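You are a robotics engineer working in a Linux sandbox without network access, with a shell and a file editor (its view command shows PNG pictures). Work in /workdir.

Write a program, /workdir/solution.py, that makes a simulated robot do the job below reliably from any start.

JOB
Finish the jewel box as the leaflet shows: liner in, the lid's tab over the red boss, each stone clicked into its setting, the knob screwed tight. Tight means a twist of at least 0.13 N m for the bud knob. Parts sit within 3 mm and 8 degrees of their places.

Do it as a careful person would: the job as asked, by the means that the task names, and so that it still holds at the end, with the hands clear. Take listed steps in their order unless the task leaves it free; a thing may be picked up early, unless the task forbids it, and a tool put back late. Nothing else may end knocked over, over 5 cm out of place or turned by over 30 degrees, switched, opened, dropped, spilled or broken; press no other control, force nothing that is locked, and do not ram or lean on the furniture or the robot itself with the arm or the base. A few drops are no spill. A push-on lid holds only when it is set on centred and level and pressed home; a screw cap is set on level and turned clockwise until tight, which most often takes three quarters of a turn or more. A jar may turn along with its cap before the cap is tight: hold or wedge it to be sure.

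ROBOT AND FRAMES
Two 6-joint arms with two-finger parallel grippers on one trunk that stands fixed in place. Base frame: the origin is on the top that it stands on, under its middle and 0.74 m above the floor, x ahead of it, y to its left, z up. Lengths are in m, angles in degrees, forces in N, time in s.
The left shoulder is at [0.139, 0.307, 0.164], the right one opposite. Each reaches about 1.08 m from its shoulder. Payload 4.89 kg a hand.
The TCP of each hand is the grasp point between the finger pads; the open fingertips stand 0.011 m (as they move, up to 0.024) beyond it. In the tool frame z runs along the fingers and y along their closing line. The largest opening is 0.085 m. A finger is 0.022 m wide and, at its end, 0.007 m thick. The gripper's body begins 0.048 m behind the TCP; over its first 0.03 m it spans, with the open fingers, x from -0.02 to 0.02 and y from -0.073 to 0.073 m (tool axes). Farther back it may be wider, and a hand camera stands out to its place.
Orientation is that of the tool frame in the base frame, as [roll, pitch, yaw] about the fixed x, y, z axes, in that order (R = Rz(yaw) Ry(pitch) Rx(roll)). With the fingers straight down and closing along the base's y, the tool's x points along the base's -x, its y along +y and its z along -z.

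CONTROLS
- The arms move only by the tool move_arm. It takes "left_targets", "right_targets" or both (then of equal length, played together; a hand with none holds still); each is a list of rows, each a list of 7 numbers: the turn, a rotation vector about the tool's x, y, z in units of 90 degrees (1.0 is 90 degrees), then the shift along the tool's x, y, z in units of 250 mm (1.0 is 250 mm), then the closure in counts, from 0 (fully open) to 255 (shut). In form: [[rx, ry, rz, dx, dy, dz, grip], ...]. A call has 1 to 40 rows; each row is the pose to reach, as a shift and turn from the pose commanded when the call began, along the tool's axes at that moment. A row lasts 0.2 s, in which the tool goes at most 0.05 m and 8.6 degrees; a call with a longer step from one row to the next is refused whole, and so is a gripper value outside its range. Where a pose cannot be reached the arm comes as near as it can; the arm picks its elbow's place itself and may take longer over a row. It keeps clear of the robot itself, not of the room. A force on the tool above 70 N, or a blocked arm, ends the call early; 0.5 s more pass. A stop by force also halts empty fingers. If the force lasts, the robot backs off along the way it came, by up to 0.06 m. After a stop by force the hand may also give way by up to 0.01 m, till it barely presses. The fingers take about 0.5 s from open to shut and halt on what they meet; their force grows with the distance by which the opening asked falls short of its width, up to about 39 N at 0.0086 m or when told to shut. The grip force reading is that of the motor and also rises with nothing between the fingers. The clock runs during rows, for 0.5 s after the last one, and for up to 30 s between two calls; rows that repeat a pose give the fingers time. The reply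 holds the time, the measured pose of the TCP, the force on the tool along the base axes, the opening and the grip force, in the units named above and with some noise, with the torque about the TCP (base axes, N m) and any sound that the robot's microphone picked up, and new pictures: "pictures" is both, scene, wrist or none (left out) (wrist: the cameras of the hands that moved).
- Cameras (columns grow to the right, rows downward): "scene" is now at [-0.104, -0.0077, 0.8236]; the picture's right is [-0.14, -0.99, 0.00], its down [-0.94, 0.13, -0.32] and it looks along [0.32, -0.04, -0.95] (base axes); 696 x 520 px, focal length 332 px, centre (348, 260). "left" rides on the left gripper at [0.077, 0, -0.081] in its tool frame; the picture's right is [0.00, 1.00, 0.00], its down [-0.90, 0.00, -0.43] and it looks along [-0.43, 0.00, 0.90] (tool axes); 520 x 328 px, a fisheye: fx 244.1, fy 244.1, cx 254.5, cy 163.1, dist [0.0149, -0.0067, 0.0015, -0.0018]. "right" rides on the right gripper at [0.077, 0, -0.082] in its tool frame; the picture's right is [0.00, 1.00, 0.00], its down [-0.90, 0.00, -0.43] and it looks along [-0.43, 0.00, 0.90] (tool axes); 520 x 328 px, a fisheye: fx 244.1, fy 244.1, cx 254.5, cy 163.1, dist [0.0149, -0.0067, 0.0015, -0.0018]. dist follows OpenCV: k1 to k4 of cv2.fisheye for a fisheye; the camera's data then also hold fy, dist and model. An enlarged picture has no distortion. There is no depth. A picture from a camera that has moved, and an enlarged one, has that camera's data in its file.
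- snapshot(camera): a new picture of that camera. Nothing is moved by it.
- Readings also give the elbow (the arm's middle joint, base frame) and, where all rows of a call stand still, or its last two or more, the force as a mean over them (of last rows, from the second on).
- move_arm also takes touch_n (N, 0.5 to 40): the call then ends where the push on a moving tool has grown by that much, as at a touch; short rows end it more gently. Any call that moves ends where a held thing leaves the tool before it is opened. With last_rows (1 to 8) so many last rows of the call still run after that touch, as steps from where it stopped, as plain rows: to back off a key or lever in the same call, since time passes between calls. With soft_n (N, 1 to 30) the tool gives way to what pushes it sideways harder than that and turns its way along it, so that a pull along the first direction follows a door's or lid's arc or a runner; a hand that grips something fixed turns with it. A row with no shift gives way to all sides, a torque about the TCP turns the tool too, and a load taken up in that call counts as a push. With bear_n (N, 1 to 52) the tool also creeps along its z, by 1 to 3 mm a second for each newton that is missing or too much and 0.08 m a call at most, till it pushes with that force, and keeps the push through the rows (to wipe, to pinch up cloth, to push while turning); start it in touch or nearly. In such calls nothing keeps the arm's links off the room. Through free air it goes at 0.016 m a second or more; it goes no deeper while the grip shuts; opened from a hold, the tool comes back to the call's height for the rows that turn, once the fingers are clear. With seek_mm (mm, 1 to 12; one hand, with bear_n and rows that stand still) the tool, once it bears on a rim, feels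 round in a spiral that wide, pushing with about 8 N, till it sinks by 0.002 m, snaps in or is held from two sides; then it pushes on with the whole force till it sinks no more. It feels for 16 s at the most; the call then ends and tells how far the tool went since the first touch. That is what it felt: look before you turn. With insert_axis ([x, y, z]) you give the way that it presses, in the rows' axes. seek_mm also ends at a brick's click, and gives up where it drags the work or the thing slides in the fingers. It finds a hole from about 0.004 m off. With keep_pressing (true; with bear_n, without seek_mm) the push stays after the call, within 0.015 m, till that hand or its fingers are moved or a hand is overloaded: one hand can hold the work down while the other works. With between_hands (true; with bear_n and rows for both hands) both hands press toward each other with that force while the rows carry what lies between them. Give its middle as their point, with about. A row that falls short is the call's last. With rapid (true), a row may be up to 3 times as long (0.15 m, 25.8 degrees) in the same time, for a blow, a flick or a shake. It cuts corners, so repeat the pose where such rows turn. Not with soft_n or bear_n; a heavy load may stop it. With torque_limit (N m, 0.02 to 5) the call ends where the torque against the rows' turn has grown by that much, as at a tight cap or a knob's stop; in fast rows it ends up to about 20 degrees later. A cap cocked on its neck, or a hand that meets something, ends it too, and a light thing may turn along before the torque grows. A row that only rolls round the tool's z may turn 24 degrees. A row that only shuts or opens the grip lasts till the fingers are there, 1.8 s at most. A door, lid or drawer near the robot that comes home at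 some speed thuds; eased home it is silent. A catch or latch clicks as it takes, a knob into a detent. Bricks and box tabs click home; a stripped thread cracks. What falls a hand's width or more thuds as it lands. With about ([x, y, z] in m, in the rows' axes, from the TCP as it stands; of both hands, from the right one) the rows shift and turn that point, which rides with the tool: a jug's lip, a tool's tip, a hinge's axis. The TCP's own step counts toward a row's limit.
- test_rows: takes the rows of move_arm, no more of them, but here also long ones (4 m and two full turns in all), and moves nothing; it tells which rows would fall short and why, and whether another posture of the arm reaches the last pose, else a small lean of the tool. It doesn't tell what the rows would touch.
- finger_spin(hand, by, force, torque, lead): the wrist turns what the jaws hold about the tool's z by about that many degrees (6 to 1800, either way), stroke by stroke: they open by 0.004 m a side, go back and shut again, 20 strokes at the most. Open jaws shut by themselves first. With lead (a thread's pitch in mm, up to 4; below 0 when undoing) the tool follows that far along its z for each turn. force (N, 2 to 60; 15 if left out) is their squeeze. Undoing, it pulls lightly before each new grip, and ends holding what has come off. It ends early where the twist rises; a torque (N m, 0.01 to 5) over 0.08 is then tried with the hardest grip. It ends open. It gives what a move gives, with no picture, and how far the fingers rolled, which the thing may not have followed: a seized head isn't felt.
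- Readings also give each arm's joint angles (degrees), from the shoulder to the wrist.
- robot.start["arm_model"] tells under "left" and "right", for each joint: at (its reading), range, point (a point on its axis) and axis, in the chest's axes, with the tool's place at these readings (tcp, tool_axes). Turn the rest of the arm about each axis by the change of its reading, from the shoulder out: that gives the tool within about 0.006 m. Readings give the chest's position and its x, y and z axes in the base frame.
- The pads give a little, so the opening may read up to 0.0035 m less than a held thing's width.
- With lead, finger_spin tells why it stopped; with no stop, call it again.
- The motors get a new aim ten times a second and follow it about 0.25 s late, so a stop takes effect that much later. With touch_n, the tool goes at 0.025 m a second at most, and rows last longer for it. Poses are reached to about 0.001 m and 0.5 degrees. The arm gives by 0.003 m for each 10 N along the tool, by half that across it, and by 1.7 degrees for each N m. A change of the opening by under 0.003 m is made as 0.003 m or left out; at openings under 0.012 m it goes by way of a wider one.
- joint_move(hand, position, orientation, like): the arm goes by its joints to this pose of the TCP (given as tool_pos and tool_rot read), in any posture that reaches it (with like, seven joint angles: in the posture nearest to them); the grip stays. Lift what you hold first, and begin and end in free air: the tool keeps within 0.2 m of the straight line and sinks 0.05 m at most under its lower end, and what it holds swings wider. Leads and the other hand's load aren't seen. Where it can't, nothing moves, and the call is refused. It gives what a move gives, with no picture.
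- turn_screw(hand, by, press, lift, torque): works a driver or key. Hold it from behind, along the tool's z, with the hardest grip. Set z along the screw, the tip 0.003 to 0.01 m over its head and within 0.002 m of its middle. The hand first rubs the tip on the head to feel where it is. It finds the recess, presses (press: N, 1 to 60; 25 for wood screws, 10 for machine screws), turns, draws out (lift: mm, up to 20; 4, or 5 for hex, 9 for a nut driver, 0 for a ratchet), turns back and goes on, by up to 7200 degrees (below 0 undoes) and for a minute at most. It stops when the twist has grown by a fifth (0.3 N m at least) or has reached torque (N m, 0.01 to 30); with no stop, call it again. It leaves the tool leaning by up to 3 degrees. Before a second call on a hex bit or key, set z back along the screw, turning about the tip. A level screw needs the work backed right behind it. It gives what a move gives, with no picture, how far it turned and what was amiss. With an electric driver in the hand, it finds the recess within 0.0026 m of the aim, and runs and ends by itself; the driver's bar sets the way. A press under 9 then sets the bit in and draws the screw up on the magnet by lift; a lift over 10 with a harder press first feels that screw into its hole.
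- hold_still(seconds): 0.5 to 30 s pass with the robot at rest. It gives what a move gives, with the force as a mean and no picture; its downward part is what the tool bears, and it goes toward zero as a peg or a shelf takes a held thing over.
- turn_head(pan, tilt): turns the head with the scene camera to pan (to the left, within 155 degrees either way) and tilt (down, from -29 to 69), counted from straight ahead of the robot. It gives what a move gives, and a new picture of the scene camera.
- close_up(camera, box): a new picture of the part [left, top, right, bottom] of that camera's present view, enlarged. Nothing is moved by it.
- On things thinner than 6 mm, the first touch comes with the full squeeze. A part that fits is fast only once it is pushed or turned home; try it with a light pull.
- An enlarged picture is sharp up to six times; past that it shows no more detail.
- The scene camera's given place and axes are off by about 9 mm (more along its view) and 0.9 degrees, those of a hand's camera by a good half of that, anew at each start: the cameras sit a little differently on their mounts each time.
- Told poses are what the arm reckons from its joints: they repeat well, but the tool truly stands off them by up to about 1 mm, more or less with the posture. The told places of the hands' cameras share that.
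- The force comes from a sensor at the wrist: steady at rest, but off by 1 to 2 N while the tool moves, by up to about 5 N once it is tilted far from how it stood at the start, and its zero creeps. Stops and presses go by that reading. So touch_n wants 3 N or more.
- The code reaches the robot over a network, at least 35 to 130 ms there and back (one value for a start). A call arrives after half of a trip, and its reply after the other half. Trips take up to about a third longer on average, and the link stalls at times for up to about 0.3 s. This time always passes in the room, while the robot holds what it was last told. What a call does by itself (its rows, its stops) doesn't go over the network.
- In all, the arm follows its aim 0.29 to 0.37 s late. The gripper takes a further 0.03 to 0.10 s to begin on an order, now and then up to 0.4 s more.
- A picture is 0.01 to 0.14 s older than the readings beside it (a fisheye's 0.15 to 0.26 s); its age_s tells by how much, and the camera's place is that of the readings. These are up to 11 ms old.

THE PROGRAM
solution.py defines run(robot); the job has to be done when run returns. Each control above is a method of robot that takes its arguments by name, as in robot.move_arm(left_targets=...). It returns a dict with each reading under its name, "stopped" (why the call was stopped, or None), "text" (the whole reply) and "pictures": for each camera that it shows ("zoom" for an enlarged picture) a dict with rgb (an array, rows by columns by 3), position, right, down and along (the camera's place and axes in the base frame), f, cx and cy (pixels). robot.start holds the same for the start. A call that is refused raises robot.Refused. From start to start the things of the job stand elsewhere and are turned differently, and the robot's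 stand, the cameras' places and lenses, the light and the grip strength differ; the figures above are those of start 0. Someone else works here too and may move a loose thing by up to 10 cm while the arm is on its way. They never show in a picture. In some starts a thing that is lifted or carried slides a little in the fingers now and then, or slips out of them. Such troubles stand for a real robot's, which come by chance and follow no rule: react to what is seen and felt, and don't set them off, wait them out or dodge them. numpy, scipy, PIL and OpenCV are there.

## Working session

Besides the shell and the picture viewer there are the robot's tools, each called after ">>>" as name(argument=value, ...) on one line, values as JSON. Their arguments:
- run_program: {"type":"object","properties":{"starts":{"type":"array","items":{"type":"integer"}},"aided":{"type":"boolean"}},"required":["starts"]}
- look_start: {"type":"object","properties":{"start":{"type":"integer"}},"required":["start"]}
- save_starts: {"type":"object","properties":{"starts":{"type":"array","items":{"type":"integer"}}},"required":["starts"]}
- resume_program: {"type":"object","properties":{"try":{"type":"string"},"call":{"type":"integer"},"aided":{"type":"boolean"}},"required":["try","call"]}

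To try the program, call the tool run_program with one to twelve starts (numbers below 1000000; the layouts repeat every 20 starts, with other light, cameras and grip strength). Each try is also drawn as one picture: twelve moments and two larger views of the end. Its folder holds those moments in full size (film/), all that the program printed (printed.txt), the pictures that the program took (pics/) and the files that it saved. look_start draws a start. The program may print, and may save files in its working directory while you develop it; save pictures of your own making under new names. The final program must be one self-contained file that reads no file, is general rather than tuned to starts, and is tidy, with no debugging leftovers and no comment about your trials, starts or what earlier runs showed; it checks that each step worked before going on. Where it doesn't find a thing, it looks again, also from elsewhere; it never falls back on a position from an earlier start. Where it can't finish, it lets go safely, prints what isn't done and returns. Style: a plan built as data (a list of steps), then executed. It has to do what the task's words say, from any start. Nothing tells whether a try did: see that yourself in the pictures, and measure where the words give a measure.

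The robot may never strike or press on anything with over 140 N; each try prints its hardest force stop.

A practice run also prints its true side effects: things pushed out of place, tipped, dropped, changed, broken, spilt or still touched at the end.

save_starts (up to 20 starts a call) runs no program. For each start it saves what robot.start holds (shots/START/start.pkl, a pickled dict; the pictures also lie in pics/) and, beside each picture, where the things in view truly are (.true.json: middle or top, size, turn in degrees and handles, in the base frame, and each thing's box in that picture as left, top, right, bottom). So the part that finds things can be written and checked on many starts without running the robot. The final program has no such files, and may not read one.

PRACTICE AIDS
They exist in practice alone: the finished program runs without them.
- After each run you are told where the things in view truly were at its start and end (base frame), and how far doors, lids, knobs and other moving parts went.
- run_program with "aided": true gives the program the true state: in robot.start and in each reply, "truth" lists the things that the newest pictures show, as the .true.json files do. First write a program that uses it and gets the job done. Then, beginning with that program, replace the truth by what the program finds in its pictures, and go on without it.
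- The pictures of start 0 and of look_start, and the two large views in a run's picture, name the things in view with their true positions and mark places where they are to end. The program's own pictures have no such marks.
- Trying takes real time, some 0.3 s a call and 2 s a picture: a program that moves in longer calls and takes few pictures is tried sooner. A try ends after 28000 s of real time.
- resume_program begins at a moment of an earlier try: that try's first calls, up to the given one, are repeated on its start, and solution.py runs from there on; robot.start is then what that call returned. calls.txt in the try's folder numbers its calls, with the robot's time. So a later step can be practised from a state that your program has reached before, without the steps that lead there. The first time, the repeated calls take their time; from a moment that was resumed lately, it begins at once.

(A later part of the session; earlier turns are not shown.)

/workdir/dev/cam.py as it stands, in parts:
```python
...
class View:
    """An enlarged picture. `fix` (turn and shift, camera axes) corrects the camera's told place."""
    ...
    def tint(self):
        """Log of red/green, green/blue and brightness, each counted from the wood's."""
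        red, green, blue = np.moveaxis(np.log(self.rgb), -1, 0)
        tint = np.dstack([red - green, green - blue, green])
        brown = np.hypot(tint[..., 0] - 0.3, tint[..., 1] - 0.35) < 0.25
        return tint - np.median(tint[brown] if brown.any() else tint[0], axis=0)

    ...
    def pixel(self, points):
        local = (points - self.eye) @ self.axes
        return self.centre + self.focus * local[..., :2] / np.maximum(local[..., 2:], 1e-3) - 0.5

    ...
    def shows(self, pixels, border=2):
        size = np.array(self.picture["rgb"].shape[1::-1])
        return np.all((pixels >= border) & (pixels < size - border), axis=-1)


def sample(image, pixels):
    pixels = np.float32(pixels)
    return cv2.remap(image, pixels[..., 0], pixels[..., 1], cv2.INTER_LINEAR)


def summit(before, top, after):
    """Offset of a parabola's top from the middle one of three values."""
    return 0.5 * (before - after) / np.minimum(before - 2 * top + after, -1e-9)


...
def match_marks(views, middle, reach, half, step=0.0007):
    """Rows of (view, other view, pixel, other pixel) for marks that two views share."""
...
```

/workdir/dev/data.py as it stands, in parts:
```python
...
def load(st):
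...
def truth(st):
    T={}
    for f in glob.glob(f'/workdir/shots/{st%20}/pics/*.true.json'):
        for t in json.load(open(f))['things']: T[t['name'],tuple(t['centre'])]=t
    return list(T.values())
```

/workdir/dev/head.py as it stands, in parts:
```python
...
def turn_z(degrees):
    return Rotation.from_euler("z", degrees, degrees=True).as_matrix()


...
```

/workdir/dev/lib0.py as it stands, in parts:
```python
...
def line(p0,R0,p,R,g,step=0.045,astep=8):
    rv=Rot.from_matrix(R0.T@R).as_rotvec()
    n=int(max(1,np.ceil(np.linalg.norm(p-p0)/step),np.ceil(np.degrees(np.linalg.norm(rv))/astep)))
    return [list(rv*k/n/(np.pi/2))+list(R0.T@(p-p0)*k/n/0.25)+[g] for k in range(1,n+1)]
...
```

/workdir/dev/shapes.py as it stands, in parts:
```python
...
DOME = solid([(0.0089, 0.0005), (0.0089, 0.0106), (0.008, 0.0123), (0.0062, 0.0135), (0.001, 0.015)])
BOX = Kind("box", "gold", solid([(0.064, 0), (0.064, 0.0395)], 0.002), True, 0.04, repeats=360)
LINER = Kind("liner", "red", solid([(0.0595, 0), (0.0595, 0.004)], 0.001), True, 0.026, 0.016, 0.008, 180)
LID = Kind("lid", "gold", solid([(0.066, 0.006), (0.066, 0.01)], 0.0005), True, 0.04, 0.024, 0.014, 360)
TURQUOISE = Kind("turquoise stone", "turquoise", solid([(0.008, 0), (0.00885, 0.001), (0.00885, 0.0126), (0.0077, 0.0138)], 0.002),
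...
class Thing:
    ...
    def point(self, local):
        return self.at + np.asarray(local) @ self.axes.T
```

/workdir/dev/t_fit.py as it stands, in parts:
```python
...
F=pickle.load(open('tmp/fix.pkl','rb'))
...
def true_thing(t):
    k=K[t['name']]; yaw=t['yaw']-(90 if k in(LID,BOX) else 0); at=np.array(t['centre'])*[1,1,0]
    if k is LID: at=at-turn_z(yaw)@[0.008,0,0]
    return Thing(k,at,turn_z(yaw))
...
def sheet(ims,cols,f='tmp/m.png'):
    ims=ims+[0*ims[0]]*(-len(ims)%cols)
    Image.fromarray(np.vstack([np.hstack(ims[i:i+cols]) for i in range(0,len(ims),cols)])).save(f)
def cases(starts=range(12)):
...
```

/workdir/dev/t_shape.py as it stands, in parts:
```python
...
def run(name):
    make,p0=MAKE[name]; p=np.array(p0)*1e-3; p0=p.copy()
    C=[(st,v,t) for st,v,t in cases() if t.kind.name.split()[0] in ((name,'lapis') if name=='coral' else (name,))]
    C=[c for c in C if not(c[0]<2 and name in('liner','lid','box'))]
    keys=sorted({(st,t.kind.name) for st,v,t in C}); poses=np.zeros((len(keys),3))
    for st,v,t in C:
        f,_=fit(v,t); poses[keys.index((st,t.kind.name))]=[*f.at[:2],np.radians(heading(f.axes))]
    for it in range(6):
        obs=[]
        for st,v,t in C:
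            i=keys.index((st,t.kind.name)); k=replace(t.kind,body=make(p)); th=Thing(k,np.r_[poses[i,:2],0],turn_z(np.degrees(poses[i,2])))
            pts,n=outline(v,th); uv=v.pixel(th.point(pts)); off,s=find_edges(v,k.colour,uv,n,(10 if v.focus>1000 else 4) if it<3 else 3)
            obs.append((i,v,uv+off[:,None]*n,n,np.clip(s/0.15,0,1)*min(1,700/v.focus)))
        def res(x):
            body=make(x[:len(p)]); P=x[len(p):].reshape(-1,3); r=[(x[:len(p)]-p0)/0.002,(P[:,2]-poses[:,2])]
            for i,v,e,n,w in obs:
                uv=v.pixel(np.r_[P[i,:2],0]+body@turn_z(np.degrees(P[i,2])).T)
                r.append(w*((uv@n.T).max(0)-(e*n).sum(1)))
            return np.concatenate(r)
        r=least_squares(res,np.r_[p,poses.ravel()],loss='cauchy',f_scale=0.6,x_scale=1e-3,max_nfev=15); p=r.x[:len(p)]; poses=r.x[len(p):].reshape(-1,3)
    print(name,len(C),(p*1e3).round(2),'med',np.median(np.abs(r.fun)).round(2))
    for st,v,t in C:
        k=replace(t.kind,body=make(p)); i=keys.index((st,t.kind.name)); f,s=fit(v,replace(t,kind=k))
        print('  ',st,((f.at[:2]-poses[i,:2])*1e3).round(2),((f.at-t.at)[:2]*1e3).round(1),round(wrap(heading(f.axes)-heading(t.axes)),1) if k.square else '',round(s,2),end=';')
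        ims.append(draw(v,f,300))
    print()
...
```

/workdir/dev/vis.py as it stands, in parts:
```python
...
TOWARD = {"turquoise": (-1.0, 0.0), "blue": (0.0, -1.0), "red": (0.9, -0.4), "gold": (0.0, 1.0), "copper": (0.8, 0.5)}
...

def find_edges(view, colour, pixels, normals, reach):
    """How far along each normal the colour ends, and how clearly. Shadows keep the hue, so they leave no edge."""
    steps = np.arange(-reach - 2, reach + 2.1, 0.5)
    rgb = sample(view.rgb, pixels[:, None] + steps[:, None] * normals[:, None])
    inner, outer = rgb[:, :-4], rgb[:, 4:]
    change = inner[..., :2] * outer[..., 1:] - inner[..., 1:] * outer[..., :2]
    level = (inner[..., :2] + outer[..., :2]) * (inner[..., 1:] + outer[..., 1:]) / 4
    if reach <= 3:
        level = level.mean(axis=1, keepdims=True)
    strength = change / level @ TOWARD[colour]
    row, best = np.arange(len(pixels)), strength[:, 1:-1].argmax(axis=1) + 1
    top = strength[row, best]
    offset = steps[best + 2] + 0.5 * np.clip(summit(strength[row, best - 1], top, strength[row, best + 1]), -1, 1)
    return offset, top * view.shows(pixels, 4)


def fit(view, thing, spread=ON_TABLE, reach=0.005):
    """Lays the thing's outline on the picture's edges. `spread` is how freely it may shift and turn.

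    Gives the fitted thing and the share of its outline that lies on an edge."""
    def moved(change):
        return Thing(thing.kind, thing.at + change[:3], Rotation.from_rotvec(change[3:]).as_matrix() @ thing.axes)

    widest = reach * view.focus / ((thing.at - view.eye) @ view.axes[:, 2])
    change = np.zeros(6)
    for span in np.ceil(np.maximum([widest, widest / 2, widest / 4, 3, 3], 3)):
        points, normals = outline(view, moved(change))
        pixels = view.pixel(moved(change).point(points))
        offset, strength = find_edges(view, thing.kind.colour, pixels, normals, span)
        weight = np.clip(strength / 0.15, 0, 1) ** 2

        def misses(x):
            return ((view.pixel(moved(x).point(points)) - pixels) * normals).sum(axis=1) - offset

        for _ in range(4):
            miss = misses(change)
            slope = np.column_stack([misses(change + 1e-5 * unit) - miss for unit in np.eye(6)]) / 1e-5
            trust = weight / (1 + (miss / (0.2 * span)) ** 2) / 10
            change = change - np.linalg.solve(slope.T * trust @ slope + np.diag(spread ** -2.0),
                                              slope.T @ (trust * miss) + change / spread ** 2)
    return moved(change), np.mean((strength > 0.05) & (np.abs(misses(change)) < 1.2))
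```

View /workdir/tmp/m.png

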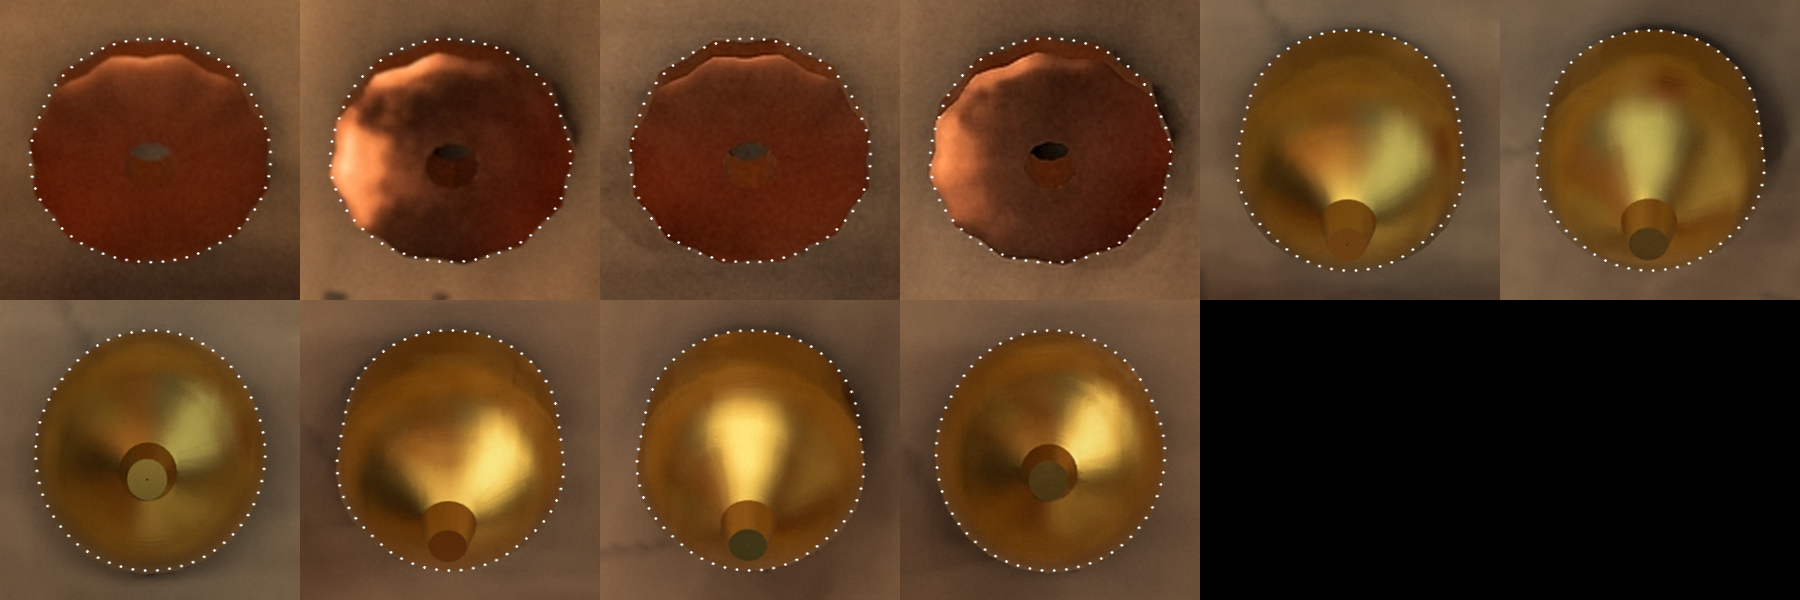

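```bash
cd /workdir; sed -i 's|strength = change / level @ TOWARD\[colour\]|strength = change / (level + 1) @ TOWARD[colour]|' dev/vis.py; sed -i 's/solid(\[(0.0595, 0), (0.0595, 0.004)\], 0.001)/solid([(0.0589, 0.003), (0.0589, 0.0052)], 0.001)/' dev/shapes.py; python3 dev/t_shape.py lid box
```

```text
lid 10 [66.76  5.93  5.92] med 0.69
   2 [0.11 0.06] [-0.1 -1. ] -0.4 0.74;   3 [1.08 0.26] [-0.5 -1.8] -0.6 0.82;   4 [ 0.03 -0.01] [-2.3 -0.2] -0.3 0.74;   5 [ 0.08 -0.03] [-1.6 -1.6] 0.9 0.66;   6 [ 1.12 -0.11] [-0.6  1.4] -0.1 0.62;   7 [ 0.1  -0.01] [-1.5 -0.9] -0.1 0.67;   8 [ 0.84 -0.12] [-1.2  0.4] -0.4 0.8;   9 [ 1.   -0.81] [-0.5 -0.1] -3.6 0.08;   10 [-0.25 -0.25] [-3.2  0.3] -0.4 0.66;   11 [-0.25  0.21] [-1.9 -0.4] 0.3 0.57;
box 6 [ 6.268e+01  3.849e+01 -1.000e-02] med 1.22
   5 [-0.09  0.38] [0.7 0.3] -0.0 0.74;   5 [-1.11  0.21] [-0.3  0.1] 0.0 0.52;   9 [0.21 2.18] [-0.2  0. ] -0.0 0.84;   9 [-1.76  0.92] [-2.1 -1.2] 0.0 0.48;   10 [-0.01  1.97] [-1.6  1.3] -0.1 0.79;   10 [-0.31  1.36] [-1.9  0.7] 0.3 0.42;
```

View /workdir/tmp/m.png

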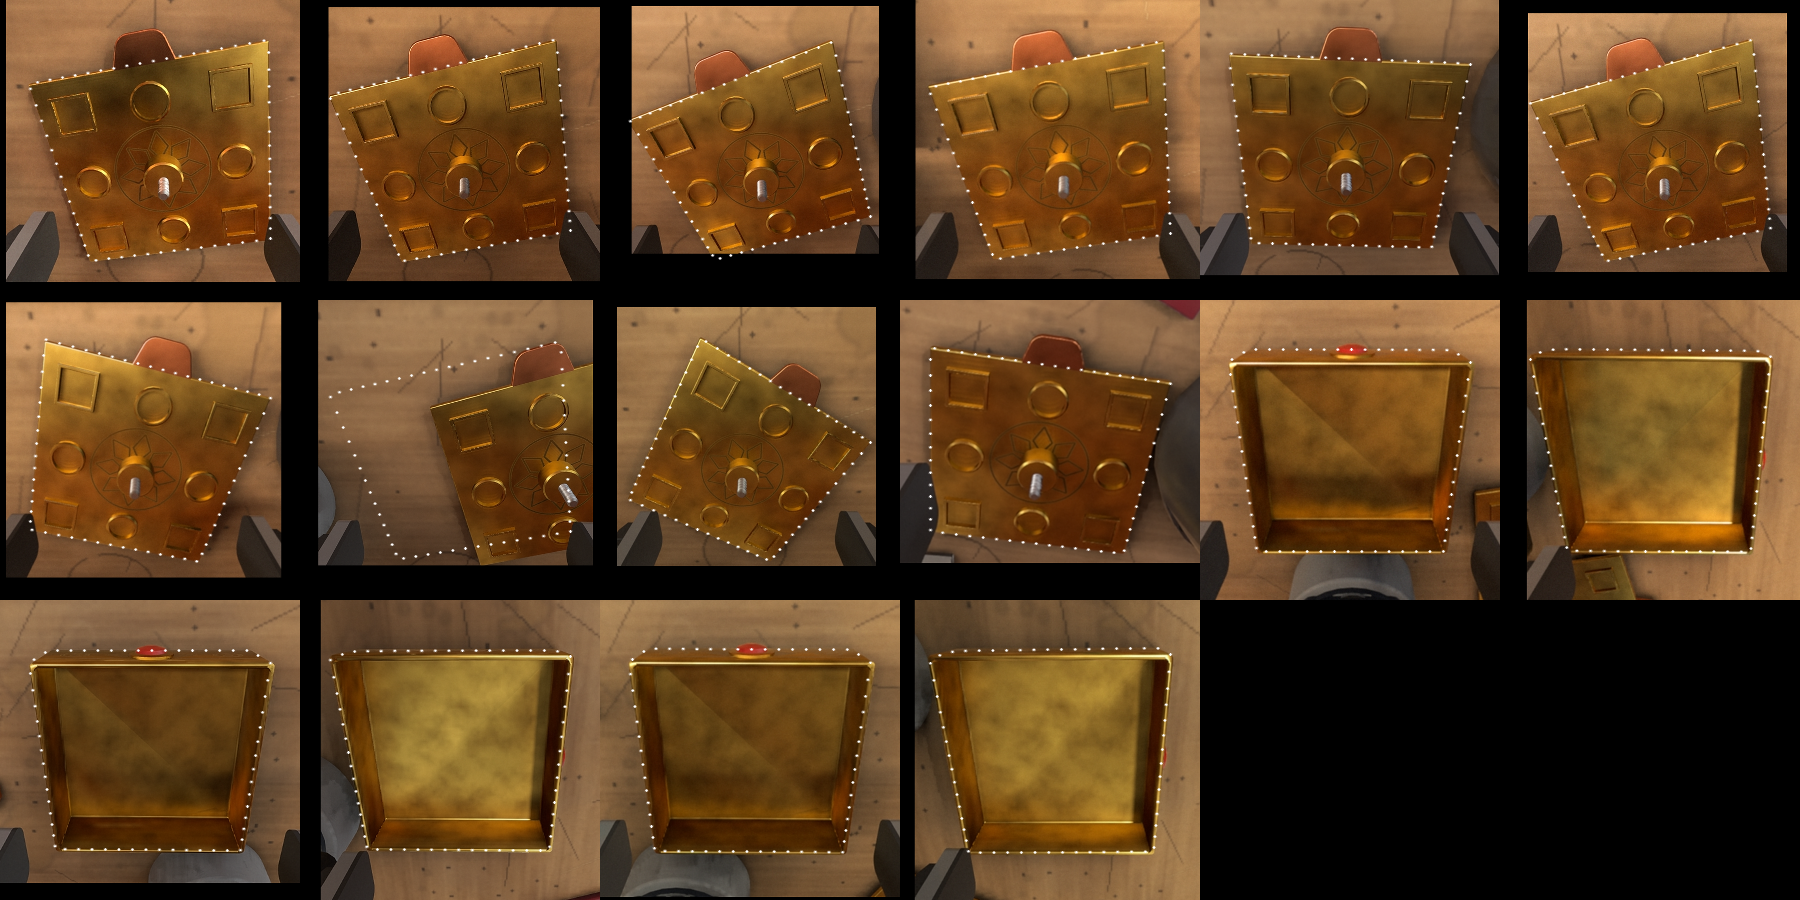

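```bash
cd /workdir; cat > dev/t_edge.py <<'E'
exec(open('dev/t_fit.py').read().split("if __name__")[0])
rows=[]
for st,v,t in cases([5,9,10,3,6]):
    if t.kind not in (BOX,LID) or (st==9 and t.kind is LID): continue
    f,_=fit(v,t); z=0.04 if t.kind is BOX else 0.01; h=t.kind.half; strips=[]
    for k in range(4):
        R=turn_z(90*k); u=np.linspace(-0.008,0.008,161); w=np.linspace(0.02,0.055,60)
        P=np.stack(np.broadcast_arrays(h+u[None],w[:,None],z+0*u[None]),-1)@R.T
        uv=v.pixel(f.point(P)); a=sample(v.picture['rgb'],uv); b=sample(v.tint,uv).mean(0)
        pl=np.full((90,161,3),255,np.uint8); pl[:,80]=180
        for c,col in ((0,(255,0,0)),(1,(0,150,0)),(2,(0,0,0))): cv2.polylines(pl,[np.c_[np.arange(161),60-b[:,c]*45].astype(np.int32)],False,col)
        strips.append(np.pad(np.vstack([a,pl]),((2,2),(2,2),(0,0))))
    rows.append(np.hstack(strips))
sheet(rows,2)
E
python3 dev/t_edge.py
```

```text
(no output)
```

View /workdir/tmp/m.png

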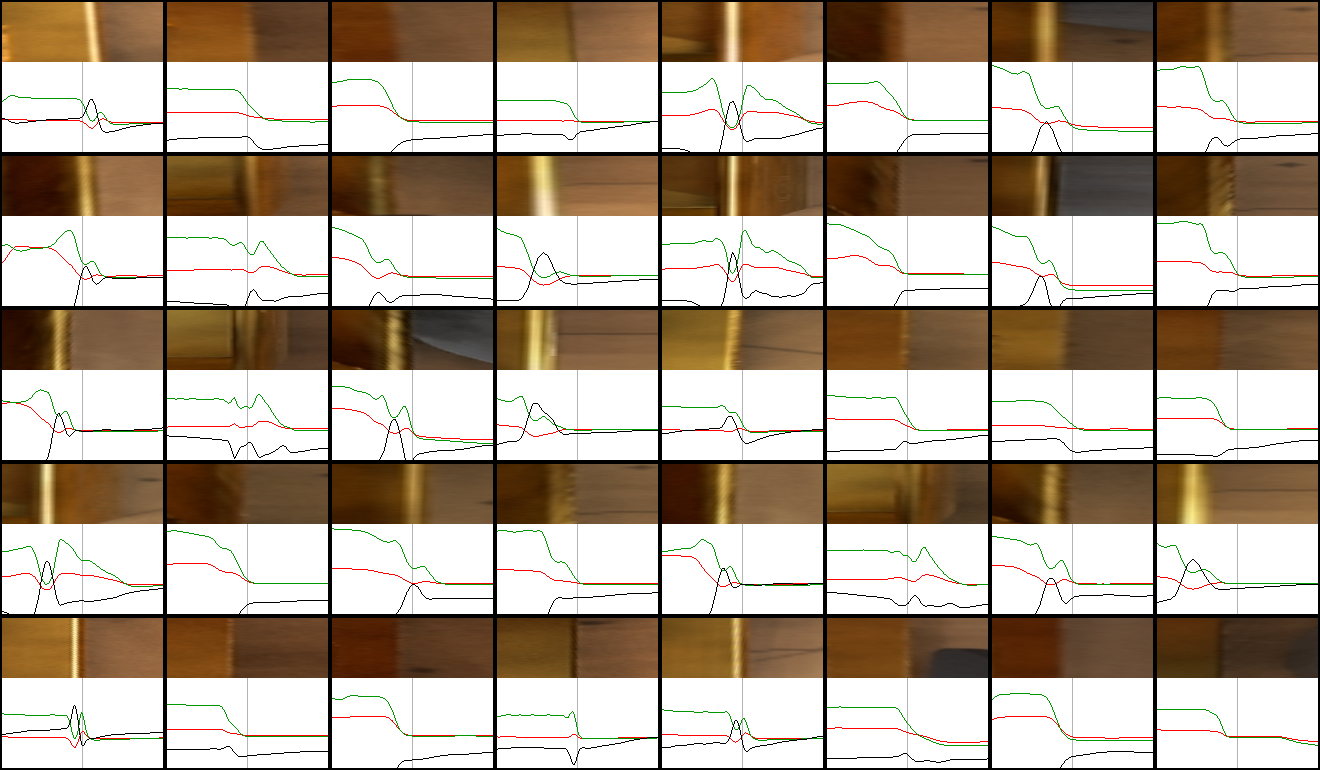

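```bash
cd /workdir; python3 - <<'E'
s=open('dev/vis.py').read()
a=s.index("def find_edges"); b=s.index("def fit(")
s=s[:a]+'''def find_edges(view, colour, pixels, normals, reach):
    """How far along each normal the colour ends, and how clearly. Shadows keep the hue, so they leave no edge."""
    steps = np.arange(-reach - 1.5, reach + 1.6, 0.5)
    lines = pixels[:, None] + steps[:, None] * normals[:, None]
    rgb = sample(view.rgb, lines)
    inner, outer = rgb[:, :-4], rgb[:, 4:]
    change = inner[..., :2] * outer[..., 1:] - inner[..., 1:] * outer[..., :2]
    level = (inner[..., :2] + outer[..., :2]) * (inner[..., 1:] + outer[..., 1:]) / 4 + 1
    strength = change / level @ TOWARD[colour]
    rank = strength[:, 1:-1]
    if colour == "gold":  # a gleam along the edge looks like an edge too: take the outermost
        peak = (rank > 0.07) & (rank >= strength[:, :-2]) & (rank >= strength[:, 2:])
        rank = np.where(peak & (sample(view.tint, lines)[:, 1:-5, 1] > 0.15), 100 + steps[3:-3], rank)
    row, best = np.arange(len(pixels)), rank.argmax(axis=1) + 1
    around = [change[row, best + k] / level[row, best] @ TOWARD[colour] for k in (-1, 0, 1)]
    return steps[best + 2] + 0.5 * np.clip(summit(*around), -2, 2), around[1] * view.shows(pixels, 4)


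'''+s[b:]
open('dev/vis.py','w').write(s)
s=open('dev/t_shape.py').read()
s=s.replace("    keys=sorted","    C=[c for c in C if not(c[0]==9 and name=='lid')]\n    keys=sorted")
open('dev/t_shape.py','w').write(s)
E
python3 dev/t_shape.py turquoise coral lotus bud liner | grep med;  python3 dev/t_shape.py lid box
```

```text
turquoise 12 [ 8.84  0.88  0.08 13.53  0.94  1.99] med 0.33
coral 18 [ 8.84  0.47  8.94 10.51 12.25 13.5 ] med 0.32
lotus 4 [16.52 17.13  6.6   8.    8.  ] med 0.85
bud 6 [11.   12.87  2.55 12.94 12.18  9.82 18.26] med 0.48
liner 20 [58.89  2.89  5.14] med 0.45
lid 9 [65.94  5.51  8.32] med 0.41
   2 [-0.03  0.21] [ 0.7 -0.8] -0.5 0.72;   3 [0.01 0.  ] [ 0.3 -1.7] -0.6 0.74;   4 [0.87 0.09] [-0.1  0.5] -0.4 0.58;   5 [-0.    0.06] [ 0.1 -1.5] 0.4 0.86;   6 [ 0.05 -0.03] [0.2 1.5] -0.1 0.88;   7 [ 0.01 -0.01] [ 0.1 -0.7] -0.3 0.87;   8 [ 0.01 -0.01] [-0.3  0.4] -0.4 0.82;   10 [ 0.3  -0.06] [-1.4  0.2] -0.3 0.65;   11 [0. 0.] [ 0.1 -0.4] 0.4 0.77;
box 6 [63.53 39.61  1.88] med 0.41
   5 [-0.17  0.01] [ 0.  -0.9] 0.0 0.92;   5 [0.09 0.01] [ 0.3 -0.9] -0.1 0.78;   9 [0.07 0.  ] [-0.9 -1.1] -0.1 0.95;   9 [-0.1  -0.75] [-1.1 -1.9] -0.0 0.62;   10 [-0.04  0.12] [-2.1  0.2] -0.0 0.92;   10 [0.1  0.06] [-2.   0.1] -0.2 0.79;
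```

```bash
cd /workdir; sed -i 's/solid(\[(0.066, 0.006), (0.066, 0.01)\], 0.0005)/solid([(0.0659, 0.0056), (0.0659, 0.0085)], 0.0005)/; s/solid(\[(0.064, 0), (0.064, 0.0395)\], 0.002)/solid([(0.0636, 0), (0.0636, 0.0396)], 0.002)/' dev/shapes.py; cat > dev/t_cal2.py <<'E'
exec(open('dev/t_fit.py').read().split("if __name__")[0])
for st,h in [(s,'left') for s in range(2,12)]+[(5,'right'),(9,'right'),(10,'right')]:
    V=load(st); c=[v for v in V if v['hand']==h and v['tag']=='cal']; mid=np.mean([v['pic']['position'] for v in c],0)
    fx=F[st,h][h]; M=match_marks([View(h,v['pic'],fx) for v in c],mid,6,14); I,J=M[:,0].astype(int),M[:,1].astype(int); r=np.arange(len(M))
    def gaps(x):
        vs=[View(h,v['pic'],x[:6]) for v in c]; T=Rotation.from_rotvec([x[6],x[7],0]).as_matrix()
        for v in vs: v.focus*=1+x[8]; v.axes=T@v.axes; o=np.r_[mid[:2],0]; v.eye=o+T@(v.eye-o)
        S=np.array([v.level(M[:,2:].reshape(-1,2,2)) for v in vs]); return (S[I,r,0]-S[J,r,1])[:,:2]
    print(st,h[0],end=' ')
    for e in ([1e-7]*3,[0.003,0.003,1e-7],[0.003,0.003,0.005]):
        sp=np.r_[0.012,0.012,0.012,0.005,0.005,0.012,e]
        x=least_squares(lambda x:np.r_[gaps(x).ravel(),0.0003*x/sp],np.r_[fx,0,0,0],loss='cauchy',f_scale=0.0003,x_scale=sp).x
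        print('| %.3f'%(1e3*np.median(np.linalg.norm(gaps(x),axis=1))),np.degrees(x[:3]).round(2),(x[3:6]*1e3).round(1),end=' ')
    print(np.degrees(x[6:8]).round(2),x[8].round(4))
E
python3 dev/t_cal2.py
```

```text
2 l | 0.287 [ 0.26 -0.74 -0.49] [-2.3  1.5 -2.3] | 0.281 [ 0.27 -0.73 -0.48] [-2.4  1.5 -2.3] | 0.264 [ 0.34 -0.7  -0.52] [-2.5  1.9 -1.9] [0.07 0.08] -0.0041
3 l | 0.299 [-0.17  0.33 -0.06] [1.  4.7 3.3] | 0.269 [-0.17  0.33 -0.06] [1.  4.7 3.2] | 0.242 [-0.24  0.3  -0.03] [1.  4.3 2.9] [0.15 0.19] 0.004
4 l | 0.391 [ 0.42  0.19 -0.34] [-2.3 -6.9 10.2] | 0.379 [ 0.43  0.19 -0.35] [-2.3 -6.9 10.2] | 0.325 [ 0.59  0.26 -0.4 ] [-2.5 -6.1 11. ] [0.08 0.04] -0.0076
5 l | 0.189 [-0.33  0.32 -0.23] [ 0.8 -0.6 -4.8] | 0.189 [-0.33  0.32 -0.22] [ 0.8 -0.6 -4.9] | 0.188 [-0.32  0.33 -0.23] [ 0.8 -0.5 -4.8] [0.07 0.02] -0.0008
6 l | 0.116 [0.28 0.46 0.17] [-2.3 -2.3 -9.2] | 0.114 [0.28 0.46 0.17] [-2.3 -2.4 -9.2] | 0.107 [0.33 0.48 0.15] [-2.4 -2.1 -8.9] [ 0.03 -0.03] -0.0027
7 l | 0.282 [-0.14 -0.04  0.22] [-1.8  2.3 10.3] | 0.272 [-0.13 -0.04  0.22] [-1.8  2.3 10.3] | 0.270 [-0.16 -0.05  0.23] [-1.8  2.1 10.1] [-0.05  0.02] 0.0017
8 l | 0.197 [-0.01 -0.2  -0.34] [2.3 2.3 1.9] | 0.194 [-0.   -0.21 -0.36] [2.4 2.3 1.9] | 0.178 [-0.08 -0.25 -0.33] [2.5 1.9 1.6] [-0.09  0.04] 0.0038
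9 l | 0.257 [ 0.09 -0.64 -0.29] [-3.3 -5.   5.3] | 0.226 [ 0.09 -0.63 -0.28] [-3.3 -5.   5.3] | 0.224 [ 0.08 -0.64 -0.28] [-3.3 -5.   5.2] [0.08 0.06] 0.0004
10 l | 0.249 [-0.19 -0.41  0.2 ] [-0.3 -2.1 -7.3] | 0.240 [-0.19 -0.41  0.2 ] [-0.3 -2.1 -7.3] | 0.218 [-0.05 -0.35  0.11] [-0.5 -1.4 -6.7] [ 0.03 -0.08] -0.0074
11 l | 0.184 [-0.51 -0.09  0.58] [-0.7  2.2  3.2] | 0.177 [-0.5  -0.09  0.58] [-0.7  2.2  3.2] | 0.175 [-0.5  -0.1   0.58] [-0.7  2.2  3.2] [-0.    0.06] 0.0002
5 r | 0.240 [0.05 0.11 0.32] [-0.4 -3.6 16. ] | 0.219 [0.05 0.11 0.32] [-0.4 -3.5 15.9] | 0.201 [0.16 0.07 0.39] [-0.3 -3.  16.4] [-0.11 -0.03] -0.0057
9 r | 0.187 [ 0.32 -0.55  0.38] [-4.8 -3.3  3.6] | 0.180 [ 0.33 -0.55  0.37] [-4.8 -3.3  3.6] | 0.165 [ 0.42 -0.59  0.43] [-4.7 -2.8  4. ] [0.03 0.01] -0.0043
10 r | 0.348 [ 0.22 -0.56  0.12] [-3.  -2.4 10.3] | 0.365 [ 0.22 -0.56  0.12] [-3.  -2.4 10.3] | 0.340 [ 0.37 -0.63  0.2 ] [-2.8 -1.6 10.7] [ 0.01 -0.07] -0.0068
```

```bash
cd /workdir; cat > dev/t_cal3.py <<'E'
exec(open('dev/t_fit.py').read().split("if __name__")[0])
for st,h in [(s,'left') for s in (2,3,4,6,7,10)]+[(5,'right'),(10,'right')]:
    V=load(st); c=[v for v in V if v['hand']==h and v['tag']=='cal']; mid=np.mean([v['pic']['position'] for v in c],0)
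    fx=F[st,h][h]; M=match_marks([View(h,v['pic'],fx) for v in c],mid,6,14); I,J=M[:,0].astype(int),M[:,1].astype(int); r=np.arange(len(M))
    def gaps(x):
        vs=[View(h,v['pic'],x[:6]) for v in c]
        for v,d in zip(vs,x[6:].reshape(4,6)): v.axes=Rotation.from_rotvec(d[:3]).as_matrix()@v.axes; v.eye=v.eye+d[3:]
        S=np.array([v.level(M[:,2:].reshape(-1,2,2)) for v in vs]); return (S[I,r,0]-S[J,r,1])[:,:2]
    print(st,h[0],end=' ')
    for e in ([1e-8]*6,[1e-8]*3+[5e-4]*3,[1e-3]*3+[1e-8]*3):
        sp=np.r_[0.012,0.012,0.012,0.005,0.005,0.012,e*4]
        x=least_squares(lambda x:np.r_[gaps(x).ravel(),0.0002*x/sp],np.r_[fx,np.zeros(24)],loss='cauchy',f_scale=0.0003,x_scale=sp).x
        print('| %.3f'%(1e3*np.median(np.linalg.norm(gaps(x),axis=1))),end=' ')
        if e[3]>1e-5: print((x[6:].reshape(4,6)[:,3:]*1e3).round(1).tolist(),end='')
        if e[0]>1e-5: print(np.degrees(x[6:].reshape(4,6)[:,:3]).round(2).tolist())
E
python3 dev/t_cal3.py
```

```text
2 l | 0.287 | 0.150 [[-0.1, -0.3, 0.2], [0.1, -0.1, -0.3], [0.2, 0.1, -0.0], [-0.3, 0.2, 0.1]]| 0.131 [[0.03, 0.03, 0.01], [0.07, 0.03, 0.01], [0.07, 0.05, -0.0], [0.05, 0.1, -0.01]]
3 l | 0.299 | 0.130 [[-0.1, -0.2, 0.3], [0.2, 0.1, -0.6], [-0.0, -0.0, -0.1], [-0.0, 0.1, 0.2]]| 0.109 [[0.25, 0.02, 0.0], [0.06, 0.03, 0.02], [0.1, 0.17, -0.01], [0.28, 0.09, -0.01]]
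4 l | 0.391 | 0.272 [[-0.3, -0.2, 0.3], [0.4, -0.3, -0.1], [0.1, 0.4, -0.0], [-0.2, 0.1, -0.2]]| 0.142 [[0.04, 0.03, -0.37], [0.01, -0.06, 0.0], [0.13, 0.02, 0.02], [0.01, -0.04, -0.0]]
6 l | 0.116 | 0.109 [[-0.1, -0.1, 0.1], [0.1, -0.1, -0.1], [0.1, 0.1, 0.1], [-0.1, 0.1, -0.1]]| 0.100 [[-0.01, -0.03, 0.02], [0.02, -0.02, 0.0], [0.02, -0.01, -0.04], [-0.0, 0.01, 0.01]]
7 l | 0.282 | 0.155 [[-0.2, -0.1, -0.0], [0.2, -0.1, 0.0], [0.0, 0.1, 0.3], [-0.0, 0.1, -0.3]]| 0.145 [[-0.04, -0.03, 0.08], [0.0, -0.06, -0.0], [-0.02, 0.01, -0.01], [-0.06, -0.03, -0.04]]
10 l | 0.248 | 0.123 [[-0.2, 0.0, 0.1], [0.1, -0.3, -0.0], [0.1, 0.2, -0.0], [-0.0, 0.1, -0.1]]| 0.094 [[0.02, -0.02, 0.04], [-0.01, -0.04, -0.0], [0.07, -0.01, -0.04], [-0.01, -0.01, 0.0]]
5 r | 0.240 | 0.136 [[-0.1, 0.0, 0.0], [0.1, 0.3, -0.1], [0.1, -0.3, 0.1], [-0.1, -0.0, -0.1]]| 0.137 [[-0.02, 0.02, -0.03], [0.02, -0.0, 0.03], [-0.04, 0.01, 0.02], [0.01, 0.01, -0.02]]
10 r | 0.348 | 0.165 [[-0.4, 0.2, 0.0], [0.4, 0.1, 0.1], [0.1, -0.1, 0.0], [-0.0, -0.2, -0.1]]| 0.147 [[-0.03, -0.02, -0.03], [-0.02, -0.15, -0.0], [-0.04, -0.06, 0.02], [-0.07, -0.04, 0.01]]
```

```bash
cd /workdir; cat > dev/t_col.py <<'E'
exec(open('dev/t_fit.py').read().split("if __name__")[0])
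import collections
D=collections.defaultdict(list)
def allviews(tags=None):
    for st in range(12):
        T=[true_thing(t) for t in truth(st) if t['name'] in K]
        for v in load(st):
            if 'dist' in v['pic'] or (tags and v['tag'] not in tags): continue
            h=v['hand']; fx=F[st,'right' if (st,'right') in F else 'left']['scene'] if h=='scene' else F[st,h][h]
            yield st,v['tag'],View(h,v['pic'],fx),T
if __name__=='__main__':
  rng=np.random.default_rng(0)
  for st,tag,view,T in allviews():
    for t in T:
        uv=view.pixel(t.point(t.kind.body))
        if not view.shows(uv).all() or (view.camera!='scene' and view.pixel(t.at)[1]>370): continue
        f,s=fit(view,t,reach=0.003)
        if s<0.4: continue
        m=np.zeros(view.tint.shape[:2],np.uint8); cv2.fillConvexPoly(m,cv2.convexHull(np.int32(view.pixel(f.point(t.kind.body)).round())),1); m=cv2.erode(m,np.ones((3,3)))
        px=view.tint[m>0]; D[t.kind.name,view.camera=='scene'].append(np.median(px,0))
        D['px',t.kind.name].append(px[rng.integers(len(px),size=100)])
    if view.camera=='scene' or tag=='cal':
        P=np.c_[rng.uniform(-0.08,0.3,400),rng.uniform(-0.3,0.33,400),np.zeros(400)]
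        P=P[[min(np.linalg.norm(p-t.at)-t.kind.half*1.5-0.025 for t in T)>0 and np.hypot(*p[:2])>0.1 for p in P]]; uv=view.pixel(P); uv=uv[view.shows(uv)]
        D['px','wood'].append(sample(view.tint,uv[None])[0])
  im=np.full((900,1500,3),255,np.uint8)
  for k,v in D.items():
    if k[0]!='px': v=np.array(v); print(k,len(v),v.min(0).round(2),v.max(0).round(2))
  col={'wood':(0,0,0),'box':(200,200,0),'lid':(130,160,0),'liner':(150,0,100),'turquoise stone':(0,200,200),'coral stone':(255,0,0),'lapis stone':(0,0,255),'lotus collar':(255,130,60),'bud knob':(0,160,0)}
  for n,c in list(col.items())[::-1]:
    for a,b,l in np.vstack(D['px',n])[::2]:
        cv2.circle(im,(int(450+a*250),int(450-b*250)),1,c,-1)
        if n in('wood','lotus collar','bud knob'): cv2.circle(im,(int(1150+(a+b)*150),int(450-l*250)),1,c,-1)
  for k in np.arange(-1.5,1.6,0.5): cv2.line(im,(int(450+k*250),0),(int(450+k*250),900),(190,190,190)); cv2.line(im,(0,int(450+k*250)),(1500,int(450+k*250)),(190,190,190))
  Image.fromarray(im).save('tmp/m.png')
E
python3 dev/t_col.py
```

```text
('turquoise stone', False) 94 [-1.46 -0.29 -0.12] [-0.53 -0.23  0.65]
('coral stone', False) 52 [ 0.67 -0.16 -1.23] [ 0.95  0.06 -0.48]
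('lapis stone', False) 30 [-0.37 -1.18 -0.93] [-0.26 -0.94 -0.32]
('box', False) 13 [-0.05  0.39 -0.67] [0.19 0.65 0.53]
('liner', False) 42 [ 0.45 -0.41 -1.01] [ 0.61 -0.38 -0.67]
('lid', False) 7 [ 0.18  0.64 -0.61] [ 0.24  0.71 -0.42]
('lotus collar', True) 18 [-0.22 -0.22 -0.48] [0.31 0.17 0.57]
('turquoise stone', True) 73 [-1.25 -0.31  0.11] [-0.45 -0.24  0.64]
('coral stone', True) 30 [ 0.62 -0.2  -0.8 ] [ 0.77 -0.01 -0.41]
('lapis stone', True) 26 [-0.33 -1.01 -0.72] [-0.24 -0.86 -0.39]
('bud knob', True) 12 [ 0.14  0.56 -0.66] [ 0.2   0.72 -0.38]
('box', True) 10 [-0.18  0.13  0.46] [-0.05  0.43  0.68]
('liner', True) 13 [ 0.54 -0.4  -0.87] [ 0.58 -0.38 -0.76]
('lid', True) 12 [-0.04  0.44 -0.13] [-0.    0.49  0.35]
('bud knob', False) 12 [ 0.14  0.57 -0.59] [ 0.23  0.7  -0.13]
('lotus collar', False) 16 [-0.21 -0.21 -1.24] [0.61 0.38 0.61]
```

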